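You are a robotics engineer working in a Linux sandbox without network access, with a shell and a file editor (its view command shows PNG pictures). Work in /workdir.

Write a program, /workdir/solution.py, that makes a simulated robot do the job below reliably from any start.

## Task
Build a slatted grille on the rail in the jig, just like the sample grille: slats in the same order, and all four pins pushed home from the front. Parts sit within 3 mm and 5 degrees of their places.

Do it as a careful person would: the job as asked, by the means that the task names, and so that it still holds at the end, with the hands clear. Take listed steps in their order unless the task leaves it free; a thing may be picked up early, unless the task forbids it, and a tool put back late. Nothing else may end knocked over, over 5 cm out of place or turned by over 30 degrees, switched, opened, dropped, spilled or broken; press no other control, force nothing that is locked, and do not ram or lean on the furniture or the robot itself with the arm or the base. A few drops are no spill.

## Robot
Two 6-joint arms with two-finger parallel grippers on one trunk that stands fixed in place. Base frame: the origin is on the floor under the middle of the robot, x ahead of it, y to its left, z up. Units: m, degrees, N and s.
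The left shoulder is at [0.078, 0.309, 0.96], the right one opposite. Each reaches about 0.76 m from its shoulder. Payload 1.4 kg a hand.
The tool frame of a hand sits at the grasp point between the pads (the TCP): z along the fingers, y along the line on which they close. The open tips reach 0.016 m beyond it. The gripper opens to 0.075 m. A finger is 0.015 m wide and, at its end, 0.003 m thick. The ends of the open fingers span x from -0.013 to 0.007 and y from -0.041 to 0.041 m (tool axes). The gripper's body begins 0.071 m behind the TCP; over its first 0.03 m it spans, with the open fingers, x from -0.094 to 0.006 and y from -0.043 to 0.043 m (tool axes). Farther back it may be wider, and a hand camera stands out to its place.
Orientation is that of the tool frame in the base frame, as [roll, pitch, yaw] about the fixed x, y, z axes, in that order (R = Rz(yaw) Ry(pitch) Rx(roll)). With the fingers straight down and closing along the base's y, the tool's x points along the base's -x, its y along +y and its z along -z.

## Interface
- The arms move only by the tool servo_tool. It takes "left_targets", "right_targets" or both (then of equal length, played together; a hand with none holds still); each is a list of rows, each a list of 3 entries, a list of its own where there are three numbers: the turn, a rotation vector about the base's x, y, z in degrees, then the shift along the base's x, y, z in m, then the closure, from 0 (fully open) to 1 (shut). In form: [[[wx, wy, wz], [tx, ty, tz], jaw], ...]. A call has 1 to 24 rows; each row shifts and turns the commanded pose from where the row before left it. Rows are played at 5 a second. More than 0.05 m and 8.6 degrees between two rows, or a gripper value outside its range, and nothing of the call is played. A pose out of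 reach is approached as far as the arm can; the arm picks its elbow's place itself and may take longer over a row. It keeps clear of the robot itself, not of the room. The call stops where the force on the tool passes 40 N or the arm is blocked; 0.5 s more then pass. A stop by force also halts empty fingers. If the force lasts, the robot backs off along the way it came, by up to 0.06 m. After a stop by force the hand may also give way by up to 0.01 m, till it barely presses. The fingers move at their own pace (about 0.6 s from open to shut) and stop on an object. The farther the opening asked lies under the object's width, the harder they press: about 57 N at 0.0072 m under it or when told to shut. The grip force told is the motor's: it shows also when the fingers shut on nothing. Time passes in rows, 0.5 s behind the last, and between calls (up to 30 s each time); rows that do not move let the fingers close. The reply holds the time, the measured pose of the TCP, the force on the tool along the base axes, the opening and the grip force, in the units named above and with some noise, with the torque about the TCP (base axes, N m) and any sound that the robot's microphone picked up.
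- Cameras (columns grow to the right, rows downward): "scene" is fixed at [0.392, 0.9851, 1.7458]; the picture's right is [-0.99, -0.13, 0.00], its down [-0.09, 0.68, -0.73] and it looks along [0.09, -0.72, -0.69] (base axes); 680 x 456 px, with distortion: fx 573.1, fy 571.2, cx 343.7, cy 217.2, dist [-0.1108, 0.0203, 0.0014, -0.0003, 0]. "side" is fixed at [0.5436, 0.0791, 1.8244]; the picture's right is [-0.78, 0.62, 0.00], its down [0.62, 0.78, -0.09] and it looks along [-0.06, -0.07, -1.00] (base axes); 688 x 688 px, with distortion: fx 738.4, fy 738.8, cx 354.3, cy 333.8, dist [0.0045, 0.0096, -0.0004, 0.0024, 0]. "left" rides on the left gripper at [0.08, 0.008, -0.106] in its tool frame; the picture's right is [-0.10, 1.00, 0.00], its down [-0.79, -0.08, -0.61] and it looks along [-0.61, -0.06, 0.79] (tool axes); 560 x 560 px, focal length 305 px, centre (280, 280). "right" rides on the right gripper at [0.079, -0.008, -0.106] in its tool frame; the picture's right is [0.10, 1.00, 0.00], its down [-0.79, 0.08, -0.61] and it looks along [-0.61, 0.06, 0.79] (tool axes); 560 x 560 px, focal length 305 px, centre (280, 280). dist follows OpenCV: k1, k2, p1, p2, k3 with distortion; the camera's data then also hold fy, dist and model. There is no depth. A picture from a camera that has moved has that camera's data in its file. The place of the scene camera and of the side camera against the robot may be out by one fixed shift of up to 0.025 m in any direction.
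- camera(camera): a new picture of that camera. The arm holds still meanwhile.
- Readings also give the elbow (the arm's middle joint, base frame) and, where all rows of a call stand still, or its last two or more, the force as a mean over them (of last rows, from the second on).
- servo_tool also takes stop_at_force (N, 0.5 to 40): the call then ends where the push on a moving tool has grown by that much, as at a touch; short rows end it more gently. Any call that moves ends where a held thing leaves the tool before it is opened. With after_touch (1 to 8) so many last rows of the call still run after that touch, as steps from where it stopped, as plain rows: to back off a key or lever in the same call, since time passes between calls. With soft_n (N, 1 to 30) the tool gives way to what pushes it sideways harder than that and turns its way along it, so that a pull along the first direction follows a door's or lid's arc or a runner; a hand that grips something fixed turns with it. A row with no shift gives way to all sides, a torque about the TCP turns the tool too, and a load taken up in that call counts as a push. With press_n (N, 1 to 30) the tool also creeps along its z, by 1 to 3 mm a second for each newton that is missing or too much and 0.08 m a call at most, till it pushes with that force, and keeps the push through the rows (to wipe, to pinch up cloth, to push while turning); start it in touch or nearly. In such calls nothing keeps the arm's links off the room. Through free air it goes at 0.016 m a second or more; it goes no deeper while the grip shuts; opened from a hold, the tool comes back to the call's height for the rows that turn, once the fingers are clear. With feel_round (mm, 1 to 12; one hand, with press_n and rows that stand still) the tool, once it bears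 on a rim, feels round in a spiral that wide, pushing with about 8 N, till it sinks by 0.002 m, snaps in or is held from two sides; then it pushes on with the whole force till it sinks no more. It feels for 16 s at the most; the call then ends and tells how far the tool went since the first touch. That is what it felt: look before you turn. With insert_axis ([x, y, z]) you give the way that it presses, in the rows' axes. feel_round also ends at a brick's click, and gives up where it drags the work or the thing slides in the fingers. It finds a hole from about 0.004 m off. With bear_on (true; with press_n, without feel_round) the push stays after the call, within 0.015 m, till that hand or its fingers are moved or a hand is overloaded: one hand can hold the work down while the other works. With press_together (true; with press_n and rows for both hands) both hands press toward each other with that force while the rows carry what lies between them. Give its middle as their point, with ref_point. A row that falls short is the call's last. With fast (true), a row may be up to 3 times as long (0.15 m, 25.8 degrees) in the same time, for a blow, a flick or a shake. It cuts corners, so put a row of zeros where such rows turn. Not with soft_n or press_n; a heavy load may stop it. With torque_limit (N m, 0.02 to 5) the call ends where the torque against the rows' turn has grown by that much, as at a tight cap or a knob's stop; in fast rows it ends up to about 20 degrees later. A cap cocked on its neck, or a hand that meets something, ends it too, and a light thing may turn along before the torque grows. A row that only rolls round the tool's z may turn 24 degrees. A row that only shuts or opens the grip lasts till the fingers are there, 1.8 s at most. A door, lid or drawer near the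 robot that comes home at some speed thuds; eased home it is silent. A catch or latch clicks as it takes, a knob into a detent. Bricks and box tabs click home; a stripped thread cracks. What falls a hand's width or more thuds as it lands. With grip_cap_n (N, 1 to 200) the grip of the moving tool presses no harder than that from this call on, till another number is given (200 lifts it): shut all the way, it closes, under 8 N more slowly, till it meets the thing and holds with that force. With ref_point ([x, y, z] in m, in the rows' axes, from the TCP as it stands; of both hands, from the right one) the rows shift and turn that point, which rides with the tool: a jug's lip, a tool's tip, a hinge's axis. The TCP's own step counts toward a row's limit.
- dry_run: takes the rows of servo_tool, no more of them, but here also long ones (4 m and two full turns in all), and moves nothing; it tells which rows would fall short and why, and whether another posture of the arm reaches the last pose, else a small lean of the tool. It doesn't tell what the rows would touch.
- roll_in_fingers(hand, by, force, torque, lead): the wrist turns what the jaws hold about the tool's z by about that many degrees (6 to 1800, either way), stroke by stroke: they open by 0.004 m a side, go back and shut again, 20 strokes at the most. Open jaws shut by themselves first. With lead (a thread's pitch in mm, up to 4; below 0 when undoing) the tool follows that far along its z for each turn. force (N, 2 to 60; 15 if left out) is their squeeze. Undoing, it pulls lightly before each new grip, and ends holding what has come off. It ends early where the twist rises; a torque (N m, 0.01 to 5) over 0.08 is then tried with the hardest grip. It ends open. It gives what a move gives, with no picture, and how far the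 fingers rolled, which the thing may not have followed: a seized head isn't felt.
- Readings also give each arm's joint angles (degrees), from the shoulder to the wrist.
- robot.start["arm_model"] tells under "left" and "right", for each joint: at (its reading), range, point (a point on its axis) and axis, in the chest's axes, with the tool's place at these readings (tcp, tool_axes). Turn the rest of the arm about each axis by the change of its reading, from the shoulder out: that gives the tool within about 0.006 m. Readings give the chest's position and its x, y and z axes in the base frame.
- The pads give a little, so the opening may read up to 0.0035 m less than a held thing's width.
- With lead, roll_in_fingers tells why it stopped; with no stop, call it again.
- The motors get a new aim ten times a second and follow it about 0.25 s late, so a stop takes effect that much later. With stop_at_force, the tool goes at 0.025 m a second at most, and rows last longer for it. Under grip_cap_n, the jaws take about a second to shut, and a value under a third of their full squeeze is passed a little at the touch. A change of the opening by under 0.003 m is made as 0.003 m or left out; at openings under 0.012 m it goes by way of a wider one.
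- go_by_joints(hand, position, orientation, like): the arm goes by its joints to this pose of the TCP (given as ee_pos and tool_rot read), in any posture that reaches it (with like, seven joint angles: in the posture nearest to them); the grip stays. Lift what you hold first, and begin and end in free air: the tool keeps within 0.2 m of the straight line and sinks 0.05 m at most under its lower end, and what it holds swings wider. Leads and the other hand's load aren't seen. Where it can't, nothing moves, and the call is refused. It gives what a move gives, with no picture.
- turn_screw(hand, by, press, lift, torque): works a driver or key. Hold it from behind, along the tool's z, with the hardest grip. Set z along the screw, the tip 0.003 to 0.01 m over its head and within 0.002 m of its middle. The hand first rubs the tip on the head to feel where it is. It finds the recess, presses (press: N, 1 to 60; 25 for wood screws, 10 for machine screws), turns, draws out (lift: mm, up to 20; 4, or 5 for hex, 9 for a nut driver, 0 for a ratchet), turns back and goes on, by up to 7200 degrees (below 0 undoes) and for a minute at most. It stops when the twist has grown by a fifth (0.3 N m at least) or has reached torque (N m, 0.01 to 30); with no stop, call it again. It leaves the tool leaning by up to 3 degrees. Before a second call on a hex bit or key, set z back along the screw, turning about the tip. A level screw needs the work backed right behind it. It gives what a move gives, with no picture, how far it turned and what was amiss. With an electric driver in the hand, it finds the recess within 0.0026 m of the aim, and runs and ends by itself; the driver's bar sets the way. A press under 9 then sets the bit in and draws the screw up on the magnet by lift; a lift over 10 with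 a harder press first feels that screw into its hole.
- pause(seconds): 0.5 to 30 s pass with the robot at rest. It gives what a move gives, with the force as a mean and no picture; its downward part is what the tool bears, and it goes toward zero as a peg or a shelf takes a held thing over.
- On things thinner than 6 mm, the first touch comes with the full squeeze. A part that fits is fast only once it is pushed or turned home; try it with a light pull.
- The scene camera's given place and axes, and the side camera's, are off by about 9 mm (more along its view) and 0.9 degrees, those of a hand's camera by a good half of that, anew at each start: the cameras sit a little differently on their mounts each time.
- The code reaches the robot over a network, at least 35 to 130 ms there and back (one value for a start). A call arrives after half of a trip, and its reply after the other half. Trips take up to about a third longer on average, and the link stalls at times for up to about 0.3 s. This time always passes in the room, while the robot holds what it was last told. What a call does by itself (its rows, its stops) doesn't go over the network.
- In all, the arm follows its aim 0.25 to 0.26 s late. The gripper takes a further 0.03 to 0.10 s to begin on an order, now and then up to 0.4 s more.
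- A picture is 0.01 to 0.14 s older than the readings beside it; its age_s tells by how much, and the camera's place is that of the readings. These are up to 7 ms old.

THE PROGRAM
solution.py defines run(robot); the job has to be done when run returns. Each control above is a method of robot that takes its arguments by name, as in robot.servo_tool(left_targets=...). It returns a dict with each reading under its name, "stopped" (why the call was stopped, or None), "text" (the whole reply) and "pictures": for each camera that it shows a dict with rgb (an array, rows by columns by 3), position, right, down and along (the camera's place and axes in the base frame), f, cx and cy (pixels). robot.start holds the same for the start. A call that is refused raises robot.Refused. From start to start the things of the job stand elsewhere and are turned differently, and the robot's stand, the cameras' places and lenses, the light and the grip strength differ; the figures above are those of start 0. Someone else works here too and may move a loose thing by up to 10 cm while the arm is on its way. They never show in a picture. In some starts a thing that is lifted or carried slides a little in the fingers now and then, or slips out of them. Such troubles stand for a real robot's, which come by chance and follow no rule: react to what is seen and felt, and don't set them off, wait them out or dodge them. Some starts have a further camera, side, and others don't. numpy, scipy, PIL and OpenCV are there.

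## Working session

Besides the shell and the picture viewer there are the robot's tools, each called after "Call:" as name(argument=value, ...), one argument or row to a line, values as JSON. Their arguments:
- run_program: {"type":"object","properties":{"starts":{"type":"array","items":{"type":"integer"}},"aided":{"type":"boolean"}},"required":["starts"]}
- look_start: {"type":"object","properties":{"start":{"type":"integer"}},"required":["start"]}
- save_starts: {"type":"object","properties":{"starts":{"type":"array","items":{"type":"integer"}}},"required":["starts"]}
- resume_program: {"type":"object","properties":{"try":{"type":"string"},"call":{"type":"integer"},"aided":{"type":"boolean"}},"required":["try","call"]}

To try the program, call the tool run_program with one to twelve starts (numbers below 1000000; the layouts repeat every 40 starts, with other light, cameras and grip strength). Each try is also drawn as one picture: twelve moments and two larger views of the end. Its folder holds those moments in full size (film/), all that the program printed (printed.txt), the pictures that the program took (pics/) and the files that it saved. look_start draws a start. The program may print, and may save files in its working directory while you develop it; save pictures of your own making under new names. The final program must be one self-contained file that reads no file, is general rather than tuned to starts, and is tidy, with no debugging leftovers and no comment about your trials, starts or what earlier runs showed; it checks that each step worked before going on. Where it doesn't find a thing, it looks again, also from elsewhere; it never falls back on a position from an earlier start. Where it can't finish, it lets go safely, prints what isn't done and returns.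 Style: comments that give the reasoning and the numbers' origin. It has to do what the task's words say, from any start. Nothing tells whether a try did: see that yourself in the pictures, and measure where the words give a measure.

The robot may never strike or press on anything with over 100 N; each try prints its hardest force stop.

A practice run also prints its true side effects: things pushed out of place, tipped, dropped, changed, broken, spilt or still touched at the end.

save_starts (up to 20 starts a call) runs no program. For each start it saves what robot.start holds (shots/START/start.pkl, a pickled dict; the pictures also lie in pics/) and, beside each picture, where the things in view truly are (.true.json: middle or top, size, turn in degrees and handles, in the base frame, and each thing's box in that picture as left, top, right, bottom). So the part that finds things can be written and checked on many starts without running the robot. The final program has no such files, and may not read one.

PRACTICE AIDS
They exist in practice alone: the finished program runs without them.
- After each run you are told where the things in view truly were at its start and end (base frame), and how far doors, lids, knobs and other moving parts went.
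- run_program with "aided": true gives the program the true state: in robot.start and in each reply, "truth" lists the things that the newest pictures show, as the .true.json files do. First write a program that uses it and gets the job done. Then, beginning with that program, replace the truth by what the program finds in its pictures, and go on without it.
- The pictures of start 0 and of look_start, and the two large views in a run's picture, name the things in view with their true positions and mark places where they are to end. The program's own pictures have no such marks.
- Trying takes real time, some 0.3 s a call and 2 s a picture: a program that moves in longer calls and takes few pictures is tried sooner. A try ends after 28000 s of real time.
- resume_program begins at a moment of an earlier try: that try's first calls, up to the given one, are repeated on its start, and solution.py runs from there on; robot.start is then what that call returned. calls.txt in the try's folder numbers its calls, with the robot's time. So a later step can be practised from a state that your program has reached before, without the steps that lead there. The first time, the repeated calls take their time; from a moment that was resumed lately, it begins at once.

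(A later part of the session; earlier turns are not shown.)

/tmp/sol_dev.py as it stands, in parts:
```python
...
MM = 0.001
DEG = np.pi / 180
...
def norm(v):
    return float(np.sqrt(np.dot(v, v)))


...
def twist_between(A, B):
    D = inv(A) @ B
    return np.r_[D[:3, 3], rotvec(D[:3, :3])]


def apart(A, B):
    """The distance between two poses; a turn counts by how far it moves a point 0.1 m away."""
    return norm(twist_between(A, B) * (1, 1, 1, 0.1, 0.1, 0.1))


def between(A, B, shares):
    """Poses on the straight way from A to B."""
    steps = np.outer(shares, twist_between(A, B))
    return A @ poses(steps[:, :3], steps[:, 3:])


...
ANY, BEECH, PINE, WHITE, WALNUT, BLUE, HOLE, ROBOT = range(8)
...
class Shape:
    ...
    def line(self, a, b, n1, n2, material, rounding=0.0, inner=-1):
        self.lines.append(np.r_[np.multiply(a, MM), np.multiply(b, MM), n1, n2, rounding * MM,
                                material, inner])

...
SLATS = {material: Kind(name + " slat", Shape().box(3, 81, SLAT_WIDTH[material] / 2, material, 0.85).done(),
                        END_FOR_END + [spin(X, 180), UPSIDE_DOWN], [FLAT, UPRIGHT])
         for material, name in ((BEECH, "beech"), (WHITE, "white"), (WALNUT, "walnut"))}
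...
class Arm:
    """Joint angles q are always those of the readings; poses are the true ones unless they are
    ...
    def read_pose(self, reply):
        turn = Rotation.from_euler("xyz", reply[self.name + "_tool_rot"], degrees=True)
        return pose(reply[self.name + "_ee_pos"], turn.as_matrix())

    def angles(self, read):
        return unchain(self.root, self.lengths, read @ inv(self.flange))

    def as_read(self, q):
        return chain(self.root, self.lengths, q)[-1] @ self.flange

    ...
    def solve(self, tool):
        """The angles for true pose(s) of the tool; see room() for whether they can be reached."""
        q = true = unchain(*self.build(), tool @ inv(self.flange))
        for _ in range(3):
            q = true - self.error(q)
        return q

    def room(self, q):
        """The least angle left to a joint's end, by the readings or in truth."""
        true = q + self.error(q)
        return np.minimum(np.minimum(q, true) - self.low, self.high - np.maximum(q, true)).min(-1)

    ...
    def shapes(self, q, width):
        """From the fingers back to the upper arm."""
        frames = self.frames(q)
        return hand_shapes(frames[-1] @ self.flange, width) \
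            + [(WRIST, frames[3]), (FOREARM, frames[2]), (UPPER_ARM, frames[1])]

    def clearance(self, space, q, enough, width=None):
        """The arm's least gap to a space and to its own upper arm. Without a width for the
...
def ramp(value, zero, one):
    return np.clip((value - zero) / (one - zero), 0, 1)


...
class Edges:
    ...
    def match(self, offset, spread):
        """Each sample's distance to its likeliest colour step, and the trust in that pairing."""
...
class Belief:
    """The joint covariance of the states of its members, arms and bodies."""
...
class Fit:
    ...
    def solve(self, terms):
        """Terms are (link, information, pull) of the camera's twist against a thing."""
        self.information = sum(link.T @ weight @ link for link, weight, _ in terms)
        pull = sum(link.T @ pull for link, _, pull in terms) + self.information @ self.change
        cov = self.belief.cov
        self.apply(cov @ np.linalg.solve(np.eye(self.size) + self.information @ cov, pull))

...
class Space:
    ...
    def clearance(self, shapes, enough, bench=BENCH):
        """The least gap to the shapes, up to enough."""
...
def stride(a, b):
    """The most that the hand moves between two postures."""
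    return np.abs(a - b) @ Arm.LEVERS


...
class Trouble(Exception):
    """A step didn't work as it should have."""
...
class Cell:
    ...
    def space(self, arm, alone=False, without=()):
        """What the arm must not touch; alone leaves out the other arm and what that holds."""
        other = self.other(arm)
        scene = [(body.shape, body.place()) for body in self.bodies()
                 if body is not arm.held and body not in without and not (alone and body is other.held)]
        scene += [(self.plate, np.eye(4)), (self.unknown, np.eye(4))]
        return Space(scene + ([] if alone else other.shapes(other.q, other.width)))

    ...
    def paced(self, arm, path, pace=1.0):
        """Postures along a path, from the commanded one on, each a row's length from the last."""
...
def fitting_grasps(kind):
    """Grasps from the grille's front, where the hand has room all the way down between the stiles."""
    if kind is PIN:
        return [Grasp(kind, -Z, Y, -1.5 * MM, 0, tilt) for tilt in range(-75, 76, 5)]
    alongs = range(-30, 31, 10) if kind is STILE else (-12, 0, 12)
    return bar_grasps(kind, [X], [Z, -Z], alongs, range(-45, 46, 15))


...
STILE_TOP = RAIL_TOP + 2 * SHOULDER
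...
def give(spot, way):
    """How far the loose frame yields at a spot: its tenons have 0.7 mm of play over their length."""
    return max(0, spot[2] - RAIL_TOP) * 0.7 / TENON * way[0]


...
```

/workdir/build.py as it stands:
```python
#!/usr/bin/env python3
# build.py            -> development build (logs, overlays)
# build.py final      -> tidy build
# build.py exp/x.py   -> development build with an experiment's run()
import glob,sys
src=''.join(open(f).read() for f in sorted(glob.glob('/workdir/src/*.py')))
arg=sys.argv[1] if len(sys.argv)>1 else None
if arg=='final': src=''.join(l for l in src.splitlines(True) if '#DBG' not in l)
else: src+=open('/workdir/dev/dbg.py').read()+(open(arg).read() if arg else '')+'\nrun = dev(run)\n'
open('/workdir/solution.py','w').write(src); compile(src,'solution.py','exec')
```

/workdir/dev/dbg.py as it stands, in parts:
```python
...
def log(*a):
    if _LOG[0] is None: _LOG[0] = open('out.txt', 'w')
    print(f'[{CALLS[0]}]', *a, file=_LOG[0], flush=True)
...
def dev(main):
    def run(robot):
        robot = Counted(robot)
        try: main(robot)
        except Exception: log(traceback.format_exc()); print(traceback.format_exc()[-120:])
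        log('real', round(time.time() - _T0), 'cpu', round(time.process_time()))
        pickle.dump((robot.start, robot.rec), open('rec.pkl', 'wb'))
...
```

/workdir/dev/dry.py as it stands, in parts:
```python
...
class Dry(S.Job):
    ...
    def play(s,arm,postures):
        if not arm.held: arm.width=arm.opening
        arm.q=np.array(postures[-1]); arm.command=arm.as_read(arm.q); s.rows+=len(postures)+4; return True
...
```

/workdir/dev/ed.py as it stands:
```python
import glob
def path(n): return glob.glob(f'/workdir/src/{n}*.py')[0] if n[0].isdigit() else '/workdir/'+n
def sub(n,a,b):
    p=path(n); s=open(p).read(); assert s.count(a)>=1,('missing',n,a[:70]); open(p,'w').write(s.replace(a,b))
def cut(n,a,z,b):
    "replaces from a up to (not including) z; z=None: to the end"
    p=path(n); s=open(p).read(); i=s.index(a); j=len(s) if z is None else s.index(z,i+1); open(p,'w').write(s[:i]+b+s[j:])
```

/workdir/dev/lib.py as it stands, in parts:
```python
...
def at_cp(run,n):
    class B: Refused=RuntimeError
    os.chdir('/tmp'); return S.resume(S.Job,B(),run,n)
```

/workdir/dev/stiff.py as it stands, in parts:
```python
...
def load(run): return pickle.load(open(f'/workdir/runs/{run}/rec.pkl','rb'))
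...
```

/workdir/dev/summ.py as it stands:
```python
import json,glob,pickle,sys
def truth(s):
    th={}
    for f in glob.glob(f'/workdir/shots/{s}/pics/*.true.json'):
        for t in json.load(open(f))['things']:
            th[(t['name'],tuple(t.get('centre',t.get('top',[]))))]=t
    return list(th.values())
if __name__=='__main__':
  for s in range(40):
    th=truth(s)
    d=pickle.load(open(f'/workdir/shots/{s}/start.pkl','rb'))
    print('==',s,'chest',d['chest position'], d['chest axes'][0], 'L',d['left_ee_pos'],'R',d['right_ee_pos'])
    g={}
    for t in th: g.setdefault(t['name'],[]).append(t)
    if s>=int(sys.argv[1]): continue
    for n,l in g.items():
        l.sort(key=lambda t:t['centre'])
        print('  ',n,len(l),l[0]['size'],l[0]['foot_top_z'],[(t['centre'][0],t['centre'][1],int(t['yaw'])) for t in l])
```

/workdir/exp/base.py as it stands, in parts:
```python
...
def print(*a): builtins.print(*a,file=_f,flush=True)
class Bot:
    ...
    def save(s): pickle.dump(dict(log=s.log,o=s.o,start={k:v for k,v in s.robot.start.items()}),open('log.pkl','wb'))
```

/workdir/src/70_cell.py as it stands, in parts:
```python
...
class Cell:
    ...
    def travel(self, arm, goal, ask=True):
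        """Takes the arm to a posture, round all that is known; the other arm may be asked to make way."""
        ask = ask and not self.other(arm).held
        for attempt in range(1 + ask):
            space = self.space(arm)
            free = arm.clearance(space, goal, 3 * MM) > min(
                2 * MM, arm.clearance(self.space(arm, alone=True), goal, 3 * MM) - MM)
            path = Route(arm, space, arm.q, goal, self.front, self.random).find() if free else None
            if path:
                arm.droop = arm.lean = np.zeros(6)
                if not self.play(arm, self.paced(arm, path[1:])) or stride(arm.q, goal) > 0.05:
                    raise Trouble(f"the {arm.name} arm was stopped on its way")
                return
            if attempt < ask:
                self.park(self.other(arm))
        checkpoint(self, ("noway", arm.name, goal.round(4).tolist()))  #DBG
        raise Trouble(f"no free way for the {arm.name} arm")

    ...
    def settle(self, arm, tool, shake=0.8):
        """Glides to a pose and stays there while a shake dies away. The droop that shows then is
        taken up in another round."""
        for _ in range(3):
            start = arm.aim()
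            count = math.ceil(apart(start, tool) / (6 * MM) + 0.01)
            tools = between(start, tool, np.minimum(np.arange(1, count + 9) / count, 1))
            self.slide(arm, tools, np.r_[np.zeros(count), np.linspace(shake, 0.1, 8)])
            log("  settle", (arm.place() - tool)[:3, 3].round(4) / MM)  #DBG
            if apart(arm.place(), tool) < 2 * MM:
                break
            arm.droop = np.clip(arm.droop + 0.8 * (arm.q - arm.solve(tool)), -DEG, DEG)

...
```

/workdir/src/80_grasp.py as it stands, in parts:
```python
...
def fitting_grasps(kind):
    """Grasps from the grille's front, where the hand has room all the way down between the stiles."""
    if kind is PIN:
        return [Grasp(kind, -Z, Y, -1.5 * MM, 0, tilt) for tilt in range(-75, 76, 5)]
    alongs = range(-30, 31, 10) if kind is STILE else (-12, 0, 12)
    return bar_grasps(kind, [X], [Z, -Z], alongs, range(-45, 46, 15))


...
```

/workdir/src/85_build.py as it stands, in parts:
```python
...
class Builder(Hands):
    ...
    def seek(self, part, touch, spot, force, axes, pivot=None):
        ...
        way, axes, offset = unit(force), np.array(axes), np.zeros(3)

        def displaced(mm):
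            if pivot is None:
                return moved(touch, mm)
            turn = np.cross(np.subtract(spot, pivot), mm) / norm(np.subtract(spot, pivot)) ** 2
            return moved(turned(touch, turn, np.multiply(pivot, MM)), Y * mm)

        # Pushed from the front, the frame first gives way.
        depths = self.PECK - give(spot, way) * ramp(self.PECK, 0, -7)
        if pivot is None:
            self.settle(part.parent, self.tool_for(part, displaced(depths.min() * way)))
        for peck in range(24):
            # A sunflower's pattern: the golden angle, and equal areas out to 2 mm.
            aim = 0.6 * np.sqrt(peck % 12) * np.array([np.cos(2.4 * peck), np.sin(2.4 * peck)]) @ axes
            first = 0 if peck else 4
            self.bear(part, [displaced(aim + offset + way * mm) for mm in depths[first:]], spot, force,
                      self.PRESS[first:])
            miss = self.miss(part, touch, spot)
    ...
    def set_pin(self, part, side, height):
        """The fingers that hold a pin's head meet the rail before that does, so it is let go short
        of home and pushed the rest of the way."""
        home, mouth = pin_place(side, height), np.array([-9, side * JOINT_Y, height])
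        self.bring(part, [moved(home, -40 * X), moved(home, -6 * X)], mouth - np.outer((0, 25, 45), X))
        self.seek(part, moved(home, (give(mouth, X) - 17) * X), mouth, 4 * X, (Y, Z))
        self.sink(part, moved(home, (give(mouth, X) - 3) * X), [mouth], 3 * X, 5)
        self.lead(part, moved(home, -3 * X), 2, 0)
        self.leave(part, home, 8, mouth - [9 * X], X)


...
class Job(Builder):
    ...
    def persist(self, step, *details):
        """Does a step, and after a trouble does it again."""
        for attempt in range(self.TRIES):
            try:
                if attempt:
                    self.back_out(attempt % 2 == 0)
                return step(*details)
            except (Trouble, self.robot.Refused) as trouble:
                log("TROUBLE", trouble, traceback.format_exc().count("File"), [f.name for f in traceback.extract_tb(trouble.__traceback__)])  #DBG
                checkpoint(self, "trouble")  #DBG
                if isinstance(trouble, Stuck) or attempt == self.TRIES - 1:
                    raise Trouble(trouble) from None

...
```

```bash
cd /workdir && L=runs/027_start42/out.txt; sed -n '/^\[8[3-9]\]/p;/^\[90\]/p' $L | cut -c1-260; grep -B1 "stopped on its way" $L | grep " mv " | cut -c1-420; sed -n '/^\[71[0-9]\]/,/^\[765\]/p' $L | grep -vE "view|CHECK" | cut -c1-130 | head -70
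```

```text
[83]  mv r 24 t=184 err [2.1 0.2 3.9] J [ -28   12 -111   88   23   32] F [4.7, 5.7, -1.1] w 42.3 0.0  
[84]  mv r 3 t=185 err [0.2 1.2 4.2] J [ 16 -39 -23  30 -26   0] F [2.3, 5.0, 0.2] w 42.3 0.1  
[85]  pic r cam [ 1.6 -0.   0.9  0.1  0.1 -0.1] F:0.96 F:0.96 ji:0.89 ra:0.86 pibl:0.88 st:0.98 st:0.98 besl:1.00 besl:0.92 besl:0.85 pi:0.95
[86]  mv r 13 t=189 err [-1.2  0.7  1.8] J [ 21 -28  13   8 -17  22] F [-3.0, -4.1, 0.2] w 42.3 0.0  
[86]   settle [-0.2  0.   1.9]
[87]  mv r 1 t=190 err [-0.   0.1  2.2] J [  3 -33  12   8  -7   6] F [2.1, 3.5, 0.2] w 25.4 55.0  
[88]  mv r 7 t=192 err [-1.5 -1.8 -6.6] J [  2  55  49 -47  -4   4] F [-0.9, -0.2, -1.0] w 25.4 54.9  
[89]  pic r cam [ 0.3 -1.   0.4  0.   0.1  0. ] F:0.96 F:0.94 ji:0.88 ra:0.90 pibl:0.96 st:0.99 st:0.98 besl:0.91 besl:0.99 pi:0.79
[89] PASS 13.1 [ 0.31 -0.02  1.02] [-0.9 -0.1 -0.4] [1. 0. 0.] 10 [ 18. -80. 120. -42.  68.  69.] [-28. -74. 127. -62. -58. -74.]
[90]  mv r 22 t=197 err [ -17.   150.2 -231.8] J [ 3455  4539 -7191 10481 -4698 -9363] F [-0.5, -0.5, -0.1] w 0.0 36.4 stopped in row 4 (right hand): the held thing left the tool; the commanded pose is now the measured one ['stopped in row 4 (right hand): the 
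[90] TROUBLE the stile is not where it was 10 ['persist', 'add', 'set_stile', 'bring', 'fetch', 'pass_on', 'hand_over', 'travel', 'play', 'lose']
[90] CHECKPOINT trouble
[90] view right cost 2.5
[391]  mv l 10 t=850 err [3.4 2.1 0.4] J [  27  141 -271  284    5  178] F [-7.1, -1.6, -2.4] w 5.9 0.0  
[393]  mv l 12 t=854 err [3.9 2.5 0.3] J [  60  310 -561  285  -90  101] F [-4.2, 1.5, -2.7] w 5.9 0.0  
[508]  mv l 9 t=1092 err [5.5 2.5 3.1] J [  29  249 -546  369   54   92] F [-4.1, -0.3, -2.8] w 5.6 0.0  
[510]  mv l 7 t=1096 err [ 3.7  0.  -1.9] J [  -1  168 -255  238   10  109] F [-4.5, -2.7, -1.0] w 5.6 0.0  
[623]  mv l 12 t=1340 err [ 7.7  2.4 -5.6] J [  46  205 -222  128   21   36] F [-1.6, 0.5, -2.0] w 5.9 0.1  
[710]  mv l 9 t=1516 err [3.6 0.5 1.8] J [  68   -2 -112  161  -81   44] F [0.3, 0.1, -1.2] w 47.9 0.1  
[710]   settle [-1.7 -0.7 -0.1]
[711]  mv l 1 t=1517 err [3.4 0.6 1.5] J [  71    0 -116  175  -93   44] F [-0.1, 0.6, -0.2] w 31.7 54.8  
[712]  mv r 1 t=1519 err [-0.3 -1.2 -2.4] J [ -4  23 -13  66 -34 -30] F [-0.4, 0.3, 1.4] w 33.5 0.1  
[713]  mv r 6 t=1520 err [ 1.   2.8 -0. ] J [ 46  51 -26 -71  -4  41] F [1.2, -0.8, 3.6] w 33.5 0.2  
[714]  pic l cam [-1.1 -1.7 -0.5  0.2 -0.2  0. ] F:0.97 F:1.00 ji:0.90 sagr:0.65 ra:0.99 pibl:0.70 st:0.92 st:0.86 tora:1.00 besl:
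[715]  mv r 12 t=1524 err [ 4.1  2.1 -1.7] J [ 50  76  -7 -48  37 -24] F [0.4, 0.7, -1.2] w 33.5 0.1  
[716]  mv l 10 t=1527 err [ 3.3  0.9 -5.9] J [  97  -13  -48  244 -185   44] F [-0.2, -0.9, -2.1] w 31.7 54.6  
[717]  mv r 11 t=1530 err [2.4 1.7 0.2] J [ 18  99 -65   4 -26 -14] F [0.8, 0.1, -0.2] w 6.8 0.0  
[718]  pic r cam [-1.3  0.1  0.5  0.  -0.2 -0.2] F:0.96 F:0.99 sagr:0.95 st:0.93 st:0.91 tora:0.90 besl:0.99 besl:0.95 whsl:0.96 w
[719]  pic l cam [-1.6 -1.6 -0.9  0.3 -0.2 -0.2] F:0.96 F:1.00 sagr:0.83 st:0.52 st:0.30 tora:1.00 besl:0.97 besl:1.00 whsl:1.00 w
[720]  mv l 11 t=1534 err [ 4.4  1.2 -4.7] J [  90    5  -61  204 -130   28] F [-1.6, 1.0, -0.3] w 31.7 54.9  
[720]   settle [ 5.5  2.7 -5.5]
[721]  mv l 10 t=1537 err [ 5.1  1.  -6.2] J [  97   20  -70  228 -136   21] F [-1.0, -0.9, -1.9] w 31.7 54.9  
[721]   settle [ 0.7 -1.1 -4.8]
[722]  mv l 9 t=1539 err [ 4.6  2.  -7.2] J [ 105   28  -29  160 -150   38] F [-0.7, 1.8, 0.5] w 31.7 54.8  
[722]   settle [-0.8  0.  -6.2]
[723]  mv l 14 t=1543 err [ 5.3  0.3 18.6] J [ 100  -91 -132  -56 -156  103] F [0.4, 0.8, 2.6] w 31.7 54.9  
[723]   PECK 0 [0. 0. 0.] [0. 0. 0.] [ 0.  -1.7 -1.1]
[724]  mv l 18 t=1547 err [ 4.7 -1.1 18.5] J [  71  -90 -150  -25 -119  100] F [-1.0, 1.0, -0.5] w 31.7 54.6  
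[724]   PECK 1 [-0.4  0.4  0. ] [-0.   0.8  0. ] [-1.1 -1.8 -1. ]
[725]  mv l 18 t=1551 err [ 3.8 -0.2 18.9] J [  80  -97 -109  -93 -146  106] F [2.1, -0.8, -1.8] w 31.7 54.9  
[725]   PECK 2 [ 0.1 -0.8  0. ] [0.3 1.9 0. ] [-0.9 -1.1 -0.8]
[726]  mv l 18 t=1555 err [ 4.7  0.6 18.6] J [ 101  -93 -112  -85 -168   79] F [-0.5, -0.7, 3.7] w 31.7 55.0  
[726]   PECK 3 [0.6 0.8 0. ] [0.8 2.1 0. ] [ 1.   1.4 -1.4]
[727]  mv l 3 t=1556 err [ 4.6  2.8 -1.7] J [ 121  -23  -34  136 -178   38] F [-0.1, 1.3, -1.9] w 31.7 55.7  
[728]  pic r cam [-0.4 -0.1  0.1  0.  -0.1 -0. ] F:0.97 F:1.00 sagr:0.98 st:0.95 st:0.94 tora:0.86 besl:0.95 besl:0.99 whsl:0.94 w
[729]   SURPRISE [0.85 0.9 ]
[729]  pic l cam [-1.  -2.8  0.3 -0.1 -0.2  0.2] F:0.97 F:1.00 sagr:0.97 st:0.71 st:0.87 tora:1.00 besl:0.99 besl:0.99 besl:0.98 w
[729]   SEEN [-2.9 -0.2  0.2]
[730]  mv l 18 t=1562 err [ 4.4 -0.9 19.6] J [  66  -77 -139  -94 -106   85] F [-0.7, 0.5, 4.4] w 31.7 54.8  
[730]   PECK 4 [-1.2 -0.2  0. ] [0.8 2.1 0. ] [-1.  -0.6 -0.5]
[731]  mv l 18 t=1566 err [ 5.2  0.5 19.9] J [  95  -82 -129 -111 -139  107] F [-1.7, -0.3, 2.7] w 31.7 54.2  
[731]   PECK 5 [ 1.1 -0.7  0. ] [0.8 2.3 0. ] [ 1.9  0.1 -0.1]
[732]  mv l 18 t=1570 err [ 3.7 -0.6 19.8] J [  72  -81 -117 -135 -135  109] F [1.8, -1.1, 5.1] w 31.7 54.4  
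[732]   PECK 6 [-0.4  1.4  0. ] [0.4 1.9 0. ] [-1.2  0.6 -0.1]
[733]  mv l 18 t=1574 err [ 5.2  0.4 20. ] J [ 108  -92 -129  -92 -181   99] F [1.0, -1.0, 2.9] w 31.7 54.9  
[733]   PECK 7 [-0.7 -1.4  0. ] [0.8 2.3 0. ] [ 0.3 -0.8 -0.1]
[734]  mv l 3 t=1576 err [ 4.2  1.3 -1.8] J [  90    3  -52  119 -132   46] F [-0.4, -0.2, -0.7] w 31.7 54.6  
[735]  pic r cam [-0.4 -0.   0.1  0.  -0.1 -0. ] F:0.96 F:0.99 sagr:0.95 st:0.93 st:0.88 tora:0.81 besl:0.93 besl:0.91 whsl:0.92 w
[736]  pic l cam [-0.2 -0.3  0.1  0.   0.  -0. ] F:0.98 F:1.00 sagr:0.96 st:0.77 st:0.95 tora:1.00 besl:0.99 besl:0.99 besl:0.98 w
[736]   SEEN [-1.9  1.6  0.1]
[737]  mv l 18 t=1581 err [ 3.7 -0.9 20. ] J [  69 -111 -132  -50 -132  108] F [0.9, 0.3, 0.0] w 31.7 54.9  
[737]   PECK 8 [1.6 0.6 0. ] [0.8 2.3 0. ] [1.  0.  0.2]
[738]  mv l 18 t=1585 err [ 4.9  0.5 19.5] J [  90 -106 -129  -52 -131   89] F [-1.6, 0.5, -0.8] w 31.7 54.8  
[738]   PECK 9 [-1.7  0.7  0. ] [1.1 2.5 0. ] [-1.1  1.8 -0.2]
[739]  mv l 18 t=1589 err [ 5.1  0.8 19.8] J [  99  -94 -121  -97 -149  106] F [-0.7, 0.2, 1.9] w 31.7 55.0  
[739]   PECK 10 [ 0.8 -1.7  0. ] [0.8 2.  0. ] [ 1.4 -1.  -0.1]
[740]  mv l 18 t=1594 err [ 4.9 -0.  19.4] J [  87  -92 -135  -68 -138  103] F [1.3, -0.8, 1.4] w 31.7 54.8  
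[740]   PECK 11 [0.6 1.9 0. ] [0.5 1.6 0. ] [ 0.8  1.4 -0.2]
[741]  mv l 3 t=1595 err [ 4.6  2.3 -1.6] J [ 112   -7  -41  117 -162   40] F [-0.5, 1.1, 0.2] w 31.7 54.9  
[742]  pic r cam [-0.7 -0.   0.1  0.  -0.1 -0. ] F:0.97 F:1.00 sagr:0.91 st:0.95 st:0.91 tora:0.90 besl:0.95 besl:0.95 whsl:0.94 w
[743]  pic l cam [-0.5 -0.3  0.3  0.  -0.1 -0. ] F:0.98 F:1.00 sagr:1.00 st:0.84 st:0.88 tora:1.00 besl:0.99 besl:0.99 besl:0.96 w
[743]   SEEN [-0.3  0.6 -0.1]
[744]  mv l 18 t=1600 err [ 4.9  0.3 19.7] J [ 102  -86 -120 -113 -171   99] F [1.0, -1.0, 2.2] w 31.7 55.1  
[744]   PECK 12 [0. 0. 0.] [0.5 1.6 0. ] [ 0.5 -0.1 -0.3]
[745]  mv l 18 t=1604 err [ 5.1 -0.  19.6] J [  83  -75 -132 -108 -121   70] F [-0.5, 1.2, 5.6] w 31.7 54.8  
[745]   PECK 13 [ 0.6 -0.1  0. ] [0.3 1.7 0. ] [ 0.5 -0.6 -0.6]
[746]  mv l 18 t=1608 err [ 5.1 -0.3 19. ] J [  80  -69 -136 -107 -118  110] F [0.6, -0.2, 3.7] w 31.7 54.2  
[746]   PECK 14 [-0.5  0.7  0. ] [0.3 1.9 0. ] [-0.5  0.3 -0.5]
[747]  mv l 18 t=1612 err [ 4.1  0.4 19.3] J [  82  -95 -107 -111 -130  109] F [0.5, 0.6, 3.6] w 31.7 54.7  
[747]   PECK 15 [-0.1 -1.   0. ] [0.3 2.1 0. ] [-1.  -0.5 -0.3]
[748]  mv l 3 t=1614 err [ 4.2  2.2 -1.8] J [ 105   -7  -34  105 -151   50] F [-3.5, 3.1, 0.6] w 31.7 54.4  
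[749]  pic r cam [-0.4 -0.   0.1  0.  -0.  -0. ] F:0.97 F:0.99 sagr:0.92 st:0.94 st:0.91 tora:0.90 besl:0.94 besl:1.00 whsl:0.95 w
[750]  pic l cam [-0.  -0.2  0.5 -0.  -0.   0. ] F:0.98 F:1.00 sagr:0.99 pibl:1.00 st:0.82 st:0.93 tora:1.00 besl:0.99 besl:0.99 b
[750]   SEEN [-5.8 -0.2  0.5]
[751]  mv l 18 t=1619 err [ 3.3  0.2 19.7] J [  73 -110 -101 -101 -129  106] F [-0.5, -0.6, 2.4] w 31.7 54.9  
[751]   PECK 16 [0.9 0.8 0. ] [0.3 2.1 0. ] [-0.6  1.1 -0.1]
[752]  mv l 18 t=1623 err [ 4.1  0.3 19.6] J [  84 -107 -116  -77 -139  103] F [-0.1, 0.1, 2.0] w 31.7 55.1  
[752]   PECK 17 [-1.3  0.1  0. ] [1.1 1.9 0. ] [-1.3  0.2 -0.1]
```

```bash
cd /workdir && cat > dev/q4.py <<'E'
from lib import *
from S import *
c=at_cp('027_start57',101)
p=min([p for p in c.parts if p.kind is SLATS[WHITE]],key=lambda p:p.place()[0,3])
place=functools.partial(slat_place,p.kind); top=STILE_TOP; low=top-35; stack=80
st=[place(top + 40, top + 71, -4), place(low, top + 25), place(stack + 7.5, stack + 7.5)]
for a in c.arms:
  sp=c.space(a,True,[p])
  for g in fitting_grasps(p.kind)[:21]:
    for same in p.kind.same:
        Q=a.solve(c.jig.place()@np.array(st)@same@g.tool)
        if a.room(Q).min()>0: print(a.name,g.tool[:3,2].round(1),round(g.tool[1,3]/MM),(a.room(Q)/DEG).round(),[round(sp.clearance([s],.05)/MM) for s in a.shapes(Q[2],17*MM)],(Q[1]/DEG).round(),(Q[2]/DEG).round())
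print(a.low/DEG,a.high/DEG,[(a.state[0]/DEG).round(1) for a in c.arms])
E
./py dev/q4.py
```

```text
left [1. 0. 0.] -12 [32. 33.  4.] [21, 1, 36, 50, 50, 47, 45] [-53. -61. 100. -41.  55.  66.] [-54. -26.  94. -70.  56.  88.]
left [1.  0.3 0. ] -14 [16. 18. 15.] [11, 0, 9, 50, 50, 44, 41] [-55. -57.  84. -14.  70.  53.] [-56. -22.  81. -59.  73.  87.]
left [0.9 0.5 0. ] -16 [ 4. 10.  1.] [-4, -4, 6, 40, 50, 49, 38] [-54. -44.  49.  48.  78.  15.] [-56. -18.  65. -40.  87.  79.]
left [1. 0. 0.] 0 [33. 31.  2.] [22, 1, 36, 50, 50, 48, 45] [-52. -61. 103. -43.  54.  66.] [-53. -27.  97. -72.  55.  88.]
left [1.  0.3 0. ] -2 [17. 19. 13.] [14, 0, 8, 50, 50, 44, 42] [-54. -58.  88. -16.  69.  53.] [-55. -23.  84. -61.  72.  87.]
left [0.9 0.5 0. ] -4 [ 5. 10.  1.] [-3, -3, 5, 40, 50, 48, 39] [-54. -47.  56.  42.  78.  18.] [-55. -19.  69. -44.  87.  81.]
left [1. 0. 0.] 12 [34. 29.  0.] [22, 1, 36, 50, 50, 49, 45] [-51. -62. 106. -45.  53.  66.] [-52. -27. 100. -74.  54.  88.]
left [1.  0.3 0. ] 10 [18. 20. 11.] [17, 0, 8, 50, 50, 45, 43] [-53. -59.  91. -19.  68.  54.] [-54. -24.  87. -63.  71.  87.]
left [0.9 0.5 0. ] 8 [ 5. 10.  2.] [-2, -5, 4, 40, 50, 47, 40] [-53. -49.  62.  36.  78.  20.] [-54. -20.  72. -47.  86.  82.]
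right [ 1.  -0.3  0. ] -10 [22. 13.  1.] [22, 1, 27, 29, 50, 50, 47] [ 51. -56. 105. -61. -65.  56.] [ 51. -27. 100. -73. -66.  89.]
right [ 1.  -0.3  0. ] -10 [18. 10.  3.] [1, 22, 27, 29, 50, 47, 46] [  53.  -57.  101.  -37.  -38. -108.] [ 53. -26.  96. -71. -38. -91.]
right [1. 0. 0.] -12 [16.  5. 12.] [1, 21, 36, 50, 50, 43, 43] [  55.  -48.   90.  -43.  -55. -113.] [ 56. -22.  84. -62. -56. -91.]
right [ 1.  -0.3  0. ] 2 [21. 13.  3.] [22, 1, 27, 32, 50, 49, 46] [ 52. -54. 103. -62. -66.  56.] [ 52. -26.  98. -71. -67.  90.]
right [ 1.  -0.3  0. ] 2 [18. 10.  1.] [1, 22, 27, 32, 50, 49, 46] [  52.  -60.  103.  -37.  -37. -108.] [ 52. -26.  99. -73. -37. -91.]
right [1. 0. 0.] 0 [16.  5. 10.] [1, 22, 36, 50, 50, 44, 44] [  55.  -50.   93.  -44.  -54. -113.] [ 55. -23.  87. -64. -55. -91.]
right [ 1.  -0.3  0. ] 14 [20. 13.  5.] [22, 1, 27, 32, 50, 48, 46] [ 53. -52. 100. -62. -67.  55.] [ 53. -26.  95. -69. -68.  90.]
right [1. 0. 0.] 12 [16.  5.  8.] [1, 22, 36, 50, 50, 45, 44] [  54.  -52.   95.  -44.  -54. -113.] [ 54. -24.  90. -66. -54. -91.]
[-148.0035 -177.99      0.      -74.2319  -88.0003 -118.0027] [172.9965  28.01   161.2288 101.7681  87.9997 117.9973] [array([ 0.1, -0. ,  0.4,  1.5, -2.2,  0.5]), array([-0. , -0.3,  0.5,  0.5, -0.5,  2.1])]
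```

```bash
cd /workdir && L=runs/027_start42/out.txt; sed -n '/^\[90[5-9]\]/p;/^\[91[0-9]\]/p' $L | grep -v view | sed 's/[bw][eha]sl:[^ ]* //g' | cut -c1-150; cat > dev/bias.py <<'E'
from lib import *
from S import *
import re
D=[]
for run in sys.argv[1:]:
    start,rec=pickle.load(open(run+'/rec.pkl','rb')); arms={n:Arm(n,start,Belief()) for n in ('left','right')}
    L=open(run+'/out.txt').read(); S_={int(n) for n in re.findall(r'\[(\d+)\]   settle',L)}
    J={int(n):np.array(list(map(int,re.findall(r'-?\d+',j))))/100 for n,j in re.findall(r'\[(\d+)\]  mv .* J \[([^\]]*)\]',L)}
    for n,name,k,r in rec:
        if n in S_:
            a=arms[list(k)[0].split('_')[0]]; q=a.angles(a.read_pose(r)); e=twist_between(a.as_read(q-J[n]*DEG),a.as_read(q))
            D.append(np.r_[n,a.side,q/DEG,J[n],norm(e[:3])/MM,norm(e[3:])/DEG])
D=np.array(D); print(len(D)); np.save('/tmp/D.npy',D)
for d in D[np.argsort(-np.abs(D[:,8:14]).max(1))][:60:2]: print(d[:8].round().astype(int),d[8:].round(1))
E
./py dev/bias.py runs/027_*
```

```text
[905]  mv r 8 t=1967 err [0.5 0.8 0.3] J [ 22   1 -13  -7 -26 -12] F [-3.7, -0.4, -1.3] w 6.8 0.1  
[906]  pic r cam [-0.8  0.7  0.  -0.1 -0.1 -0. ] F:0.96 F:0.96 ji:0.98 sagr:0.93 st:0.99 st:0.60 tora:1.00 pi:0.56
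[907]  pic l cam [-1.9 -0.7  0.1  0.2 -0.1 -0.2] F:0.98 F:0.97 ji:0.97 st:0.76 st:0.96 tora:0.69 pi:0.59 pi:0.64
[907]   confirm pin 0.57 0.59 [-0.2 -0.6 -0.2  2.6 -1.1 -0.1]
[908]  mv l 11 t=1972 err [1.  2.6 1.1] J [ 45 -82  46  80 -88 -19] F [-0.6, 0.0, -0.4] w 11.5 54.9  
[908]   settle [1.3 3.3 0.5]
[909]  mv l 9 t=1974 err [1.  2.3 0.3] J [ 46 -82  40 119 -98 -38] F [-1.7, 4.6, -0.7] w 11.5 55.2  
[909]   settle [-0.1 -0.3 -0.2]
[910]  mv l 14 t=1978 err [-1.7  0.   2.4] J [  26 -109   67   70 -167  -19] F [-1.8, 1.6, -0.9] w 11.5 55.1  
[910]   PECK 0 [0. 0. 0.] [0. 0. 0.] [10.3  9.3  4.4]
[911]  mv l 3 t=1979 err [0.8 5.  3.9] J [  40 -115   78   27  -27    8] F [-2.7, 2.5, 0.1] w 11.5 55.0  
[912]   SURPRISE [0.5  0.94]
[912]  pic r cam [-0.1  0.2 -0.2 -0.  -0.1 -0. ] F:0.96 F:0.96 ji:0.99 sagr:0.95 st:0.95 tora:0.74 pi:0.84
[913]  pic l cam [-1.3 -0.6 -1.   0.2 -0.1 -0.2] F:0.91 F:0.93 ji:0.96 st:0.72 st:0.91 tora:0.70 pi:0.71
[913]   SEEN [6.6 4.3 4.7]
[914]  mv l 18 t=1985 err [-2.1 -0.7  1.2] J [  24  -87   54   63 -177   10] F [-1.4, -0.1, 1.3] w 11.5 54.2  
[914]   PECK 1 [ 0.  -0.4  0.4] [0. 0. 0.] [11.4  8.7  3.6]
[915]  mv l 3 t=1987 err [1.3 3.7 2.3] J [ 49 -79  55  18 -61  22] F [-0.4, 1.7, 0.6] w 11.5 55.1  
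[916]   SURPRISE [0.51 0.98]
[916]  pic r cam [ 0.   0.3  0.  -0.  -0.   0. ] F:0.96 F:0.96 ji:0.99 sagr:0.96 st:0.97 tora:1.00 pi:0.86
[917]  pic l cam [-0.9 -0.7 -0.9  0.2 -0.1 -0.1] F:0.96 F:0.95 ji:0.89 st:0.88 st:0.81 tora:0.71 pi:0.95
[917]   SEEN [5.9 3.2 2.4]
[918]  mv l 2 t=1990 err [2.4 2.5 2.2] J [ 56 -57   3  70 -76  -4] F [0.5, -0.6, 0.8] w 11.5 54.8  
[919]  mv l 9 t=1992 err [2.1 3.2 1.4] J [ 57 -57  29  38 -77  21] F [-1.1, 1.5, -1.0] w 11.5 55.1  
[919]   SINK 1 [[1.4, 0.3, 1.2]]
161
[866   1 -48 -96 133 -29  44 -50] [ 0.6 -1.4 -0.2  2.7 -0.6 -0.3  3.9  1. ]
[721   1 -45 -79 123 -44  28 -92] [ 1.   0.2 -0.7  2.3 -1.4  0.2  8.2  1.9]
[867   1 -48 -96 133 -29  44 -50] [ 0.5 -1.5 -0.1  2.2 -0.8 -0.1  4.   0.7]
[662   1 -37 -72 129 -27 -33 -39] [ 0.9 -0.1 -1.3  2.2 -1.1  0.8  5.3  0.5]
[720   1 -44 -79 123 -44  27 -92] [ 0.9  0.  -0.6  2.  -1.3  0.3  6.6  1.7]
[886   1 -48 -94 130 -26  46 -54] [ 0.6 -1.  -0.3  2.  -0.9 -0.2  3.   0.7]
[663   1 -37 -72 130 -27 -33 -40] [ 0.6 -0.2 -1.1  1.9 -0.8  0.5  4.3  0.5]
[838   1 -47 -77 121 -45  31 -92] [ 0.4 -0.7  0.4  1.9 -0.8  0.3  4.9  1.7]
[770   1 -43 -79 123 -44  24 -92] [ 0.5 -0.3  0.1  1.8 -0.9  0.2  6.   1.7]
[709   1 -42 -78 126 -14   0 -61] [ 0.8  0.2 -1.3  1.7 -1.   0.6  4.3  0.7]
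[837   1 -46 -77 121 -45  30 -92] [ 0.6 -0.6  0.6  1.6 -1.   0.3  7.1  1.9]
[722   1 -45 -79 123 -45  28 -92] [ 1.   0.3 -0.3  1.6 -1.5  0.4  8.7  1.9]
[696  -1   9 -19  26  73 -18  67] [ 0.1  0.6 -1.5  0.6  0.  -0.2  2.9  0.3]
[887   1 -48 -94 130 -26  47 -54] [ 0.5 -1.1 -0.1  1.5 -0.8  0.1  3.2  0.5]
[180   1 -44 -62 117 -25 -11 -76] [ 0.9  0.5 -0.5  0.4 -1.4  0.7  4.9  0.7]
[948   1 -42 -68 126 -19  27 -36] [ 0.7 -0.2 -0.3  1.3 -0.6  0.3  4.   1. ]
[181   1 -45 -63 117 -26 -11 -76] [ 0.9  0.3 -0.6  0.6 -1.3  0.7  4.1  0.7]
[182   1 -45 -62 117 -26 -11 -76] [ 0.9  0.5 -0.5  0.1 -1.3  0.6  4.8  0.5]
[ 79   1 -27 -76 132 -50 -62  39] [-0.   0.4  0.4 -1.3  0.2 -0.3  1.   0.3]
[412   1 -59 -26  44  71  -1 -36] [ 0.5  0.1 -1.2  1.  -0.5  0.7  5.7  0.5]
[273   1 -28 -71 131 -12 -30 -66] [ 1.1  0.8 -0.8  0.6 -1.2  0.9  5.   0.5]
[491   1   5 -63 110  42   0 -83] [ 0.4  0.6 -1.2  0.7 -0.4  0.5  4.3  0.5]
[602   1   0 -58  99  48  10 -89] [ 0.4  0.6 -1.2  0.7 -0.3  0.6  4.1  0.4]
[523   1 -60 -33  56  52   3 -14] [ 0.6  0.4 -1.2  1.1 -0.2  0.6  4.9  0.4]
[927   1 -59 -69 108 -33  41 -72] [ 0.6 -0.5  0.2  0.6 -1.2  0.   3.1  0.6]
[535   1 -58 -67 110 -46  43  82] [ 0.5  0.  -0.5  1.2 -0.1 -0.1  3.8  0.7]
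[338   1 -66 -65  94  18  49 -71] [ 0.9 -0.3  0.4 -0.3 -1.2  0.7  5.7  0.7]
[341   1 -62 -62  94  10  46 -67] [ 0.8 -0.2  0.3 -0.6 -1.1  0.8  4.6  0.5]
[524   1 -61 -34  57  51   4 -15] [ 0.6  0.3 -1.1  0.9  0.   0.4  6.1  0.2]
[897   1   3 -37  66  60 -19 -86] [ 0.6  0.2 -0.8  1.1 -0.6  0.8  4.4  0.6]
```

```bash
cd /workdir && free -g | head -2; df -h /workdir | tail -1; du -sh runs/027_start42; ./py - <<'E'
import re,numpy as np,pickle
L=open('runs/027_start42/out.txt').read()
for a in 'lr':
    E=np.array([[int(n),*map(float,e.split())] for n,e in re.findall(r'\[(\d+)\]  mv '+a+r' \d+ t=\d+ err \[([^\]]*)\].* w [\d.]+ -?0\.\d',L)])
    print(a,[(lo,np.median(E[(E[:,0]>=lo)&(E[:,0]<hi),1:],0).round(1).tolist()) for lo,hi in zip([0,45,90,150,300,390,500,700,900],[45,90,150,300,390,500,700,900,1100])])
s,rec=pickle.load(open('runs/027_start42/rec.pkl','rb')); r=rec[89][3]; print([l for l in r['text'].splitlines() if not l.startswith(('left_','right_','chest'))])
print(set(re.sub(r'[\d.]+','#',l)[:150] for x in rec for l in x[3].get('text','').splitlines() if not l.startswith(('left_','right_','chest','time'))))
E
grep -E "^\[79\]" runs/027_start42/out.txt | cut -c1-100;  grep -E "^\[8[0-2]\]  mv" runs/027_start42/out.txt | cut -c1-100
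```

```text
               total        used        free      shared  buff/cache   available
Mem:               3           0           3           0           0           3
/dev/vda        252G  3.0G   79G   4% /
198M	runs/027_start42
l [(0, [-0.5, 0.4, -0.9]), (45, [-1.2, 0.2, -0.6]), (90, [-1.4, 0.9, -0.8]), (150, [4.5, 2.6, -0.9]), (300, [4.2, 2.6, -0.1]), (390, [3.7, 1.6, 1.5]), (500, [4.3, 0.8, 1.4]), (700, [1.5, 2.3, 2.1]), (900, [1.6, 2.7, -0.1])]
r [(0, [0.4, 0.9, 0.2]), (45, [0.2, 0.1, 1.2]), (90, [1.4, 0.7, 0.4]), (150, [0.4, 0.4, 0.1]), (300, [0.0, 0.1, -0.1]), (390, [0.7, 0.4, -0.6]), (500, [2.6, 1.1, 0.4]), (700, [2.3, 2.1, -0.6]), (900, [2.4, 1.4, 0.2])]
['time_s: 197.2', "right joints allow a turn about the tool's z of: [150.0, -90.0]", 'stopped in row 4 (right hand): the held thing left the tool; the commanded pose is now the measured one']
{"left hand out of reach, approached as far as the arm can: row # (row #: the arm would meet the robot's body; short by # m and # degrees)", 'taken', 'stopped in row # (right hand): the held thing left the tool; the commanded pose is now the measured one', "left joints allow a turn about the tool's z of: [#, -#]", "right joints allow a turn about the tool's z of: [#, -#]"}
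[79]  pic l cam [-1.5  0.2 -0.2 -0.1 -0.3  0.2] F:0.96 F:1.00 ji:0.94 sagr:0.76 ra:0.94 ra:0.86 pibl
[79] view right cost 2.6
[80]  mv r 15 t=171 err [ 1.4 -1.3  1.4] J [-19 -18 -37  14 -22 -50] F [-1.0, -0.7, -0.2] w 6.3 0.0 
[82]  mv l 14 t=177 err [-1.2  0.2 -0.6] J [ 14   9  -7  37 -16  53] F [1.4, -0.3, 2.4] w 6.1 0.0  
```

```bash
cd /workdir && ./py - <<'E'
import re,numpy as np,pickle
import cv2
L=open('runs/027_start42/out.txt').read()
im=np.full((600,1100,3),255,np.uint8)
for k,a in enumerate('lr'):
    E=np.array([[int(n),*map(float,e.split())] for n,e in re.findall(r'\[(\d+)\]  mv '+a+r' \d+ t=\d+ err \[([^\]]*)\]',L)])
    cv2.line(im,(0,150+300*k),(1100,150+300*k),(0,0,0))
    for e in E:
        for j,c in enumerate([(0,0,255),(0,160,0)]): cv2.circle(im,(int(e[0]),int(150+300*k-15*e[1+j])),2,c,-1)
for x in range(0,1100,100): cv2.line(im,(x,290),(x,310),(0,0,0))
cv2.imwrite('dev/a.png',im)
s,rec=pickle.load(open('runs/027_start42/rec.pkl','rb'))
for x in rec:
    for l in x[3].get('text','').splitlines():
        if 'out of reach' in l: print(x[0],l[:250],x[3]['left_ee_pos'],x[3]['left_joint angles'])
E
```

```text
163 left hand out of reach, approached as far as the arm can: row 6 (row 6: the arm would meet the robot's body; short by 0.005 m and 0.0 degrees) [0.4109, -0.0466, 0.8305] [64.7, 66.7, 0.0, 104.9, -81.2, 154.6, -90.9]
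```

View /workdir/dev/a.png

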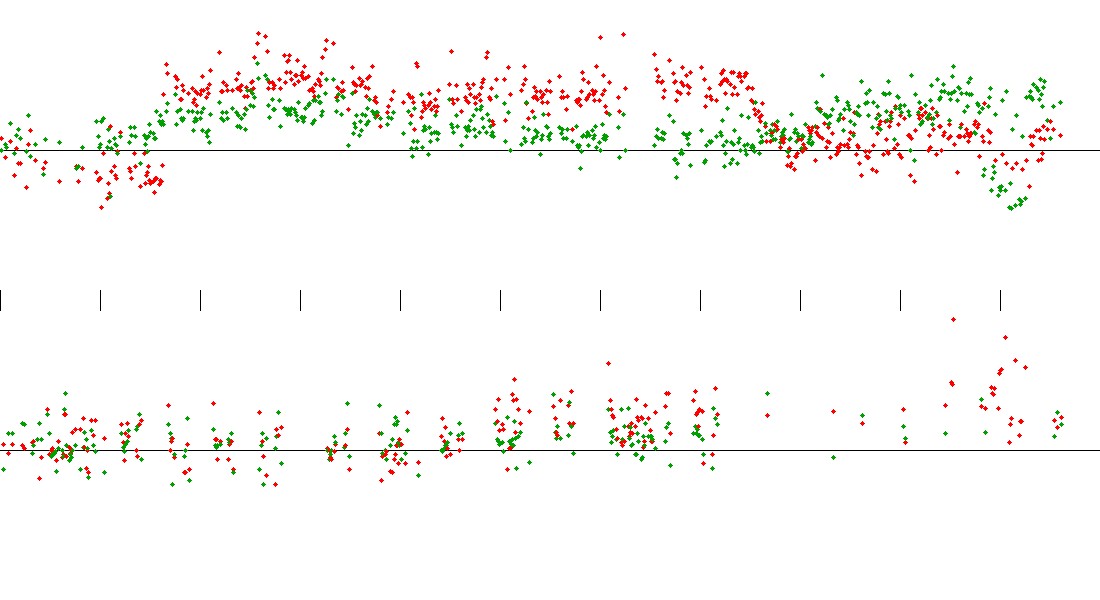

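```bash
cd /workdir && cat > /tmp/e.py <<'E'
from ed import *
sub('70','''                if not self.play(arm, self.paced(arm, path[1:])) or stride(arm.q, goal) > 0.05:
                    raise Trouble(f"the {arm.name} arm was stopped on its way")
                return
''','''                played, read = self.play(arm, self.paced(arm, path[1:])), arm.as_read(arm.q)
                if not played or apart(read, arm.command) > 0.025:
                    arm.command = read
                    raise Trouble(f"the {arm.name} arm was stopped on its way")
                # Rows are relative, so one that falls short shifts all later commands; an empty
                # hand at rest shows by how much.
                arm.command = between(arm.command, read, [0 if arm.held else 0.3])[0]
                return
''')
sub('70',"arm.droop = np.clip(arm.droop + 0.8 * (arm.q - arm.solve(tool)), -DEG, DEG)","arm.droop = arm.droop + min(0.8, 6 * MM / off) * (arm.q - arm.solve(tool))")
sub('70',"            if apart(arm.place(), tool) < 2 * MM:","            off = apart(arm.place(), tool)\n            if off < 2 * MM:")
sub('85',"place(stack + 7.5, stack + 7.5)","place(stack + 10, stack + 10)")
sub('80',"alongs, range(-45, 46, 15))","alongs, (-45, -30, -18, -9, 0, 9, 18, 30, 45))")
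sub('85','''        # Pushed from the front, the frame first gives way.
        depths = self.PECK - give(spot, way) * ramp(self.PECK, 0, -7)
''','''        # Pushed from the front, the frame first gives way. The arm is stiff in that direction,
        # so there it can simply go on.
        depths = self.PECK - give(spot, way) * ramp(self.PECK, 0, -7) + 4 * way[0] * self.PRESS
''')
sub('85',"mouth, 4 * X, (Y, Z))","mouth, 1.5 * X, (Y, Z))")
sub('85',"[mouth], 3 * X, 5)","[mouth], 2 * X, 5)")
sub('dev/dbg.py',"'cpu', round(time.process_time()))","'cpu', round(time.process_time()), 'MB', __import__('resource').getrusage(0).ru_maxrss // 1000, 'began', time.strftime('%H:%M', time.gmtime(_T0)))")
sub('85','''log("TROUBLE", trouble, traceback.format_exc().count("File"), [f.name for f in traceback.extract_tb(trouble.__traceback__)])''','''log("TROUBLE", trouble, ">".join(f.name for f in traceback.extract_tb(trouble.__traceback__)[-4:]))''')
E
./py /tmp/e.py; cat > sm <<'E'
#!/usr/bin/env python3
# one short paragraph for each try of a run: pecks per seek, troubles, pushes
import sys,glob,re
for f in sorted(glob.glob(f'/workdir/runs/{sys.argv[1]}*/out.txt')):
    out=[]; pk=[]; L=open(f).read().splitlines(); last=''
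    for l in L:
        m=re.match(r'\[(\d+)\] +(\w+) ?(.*)',l)
        if not m: continue
        n,t,r=m.groups()
        if t=='PECK':
            k=int(r.split()[0])
            if k==0: pk.append(1)
            else: pk[-1]=k+1
        elif t=='PROUD': last=r
        elif t=='PUSH': pk.append('P')
        elif t=='DRAG': pk.append('D')
        elif t=='SINK' and r[0]!='1': pk.append('S')
        elif t=='SET': out.append(r[:2]+':'+','.join(map(str,pk))); pk=[]
        elif t=='TROUBLE': out.append(f'<{n} '+r.replace('the ','').replace('is not where it was','LOST')+'>')
    print(f.split('/')[-2],' '.join(out),'|',L[-1][:100])
E
chmod +x sm; (timeout 500 ./py dev/dry.py 17 > /tmp/d0.txt 2>&1 &) ; timeout 500 ./py dev/dry.py 7 > /tmp/d1.txt 2>&1; cat /tmp/d0.txt /tmp/d1.txt; ./build.py; (while sleep 20; do free -m | sed -n 2p; done > /tmp/mem.txt 2>&1 &) 
```

```text
17 [0.495 0.02 ] ok 18 110 s 1389 pass 13 drag 1 []
7 [ 0.445 -0.03 ] ok 18 116 s 1337 pass 12 drag 0 []
```

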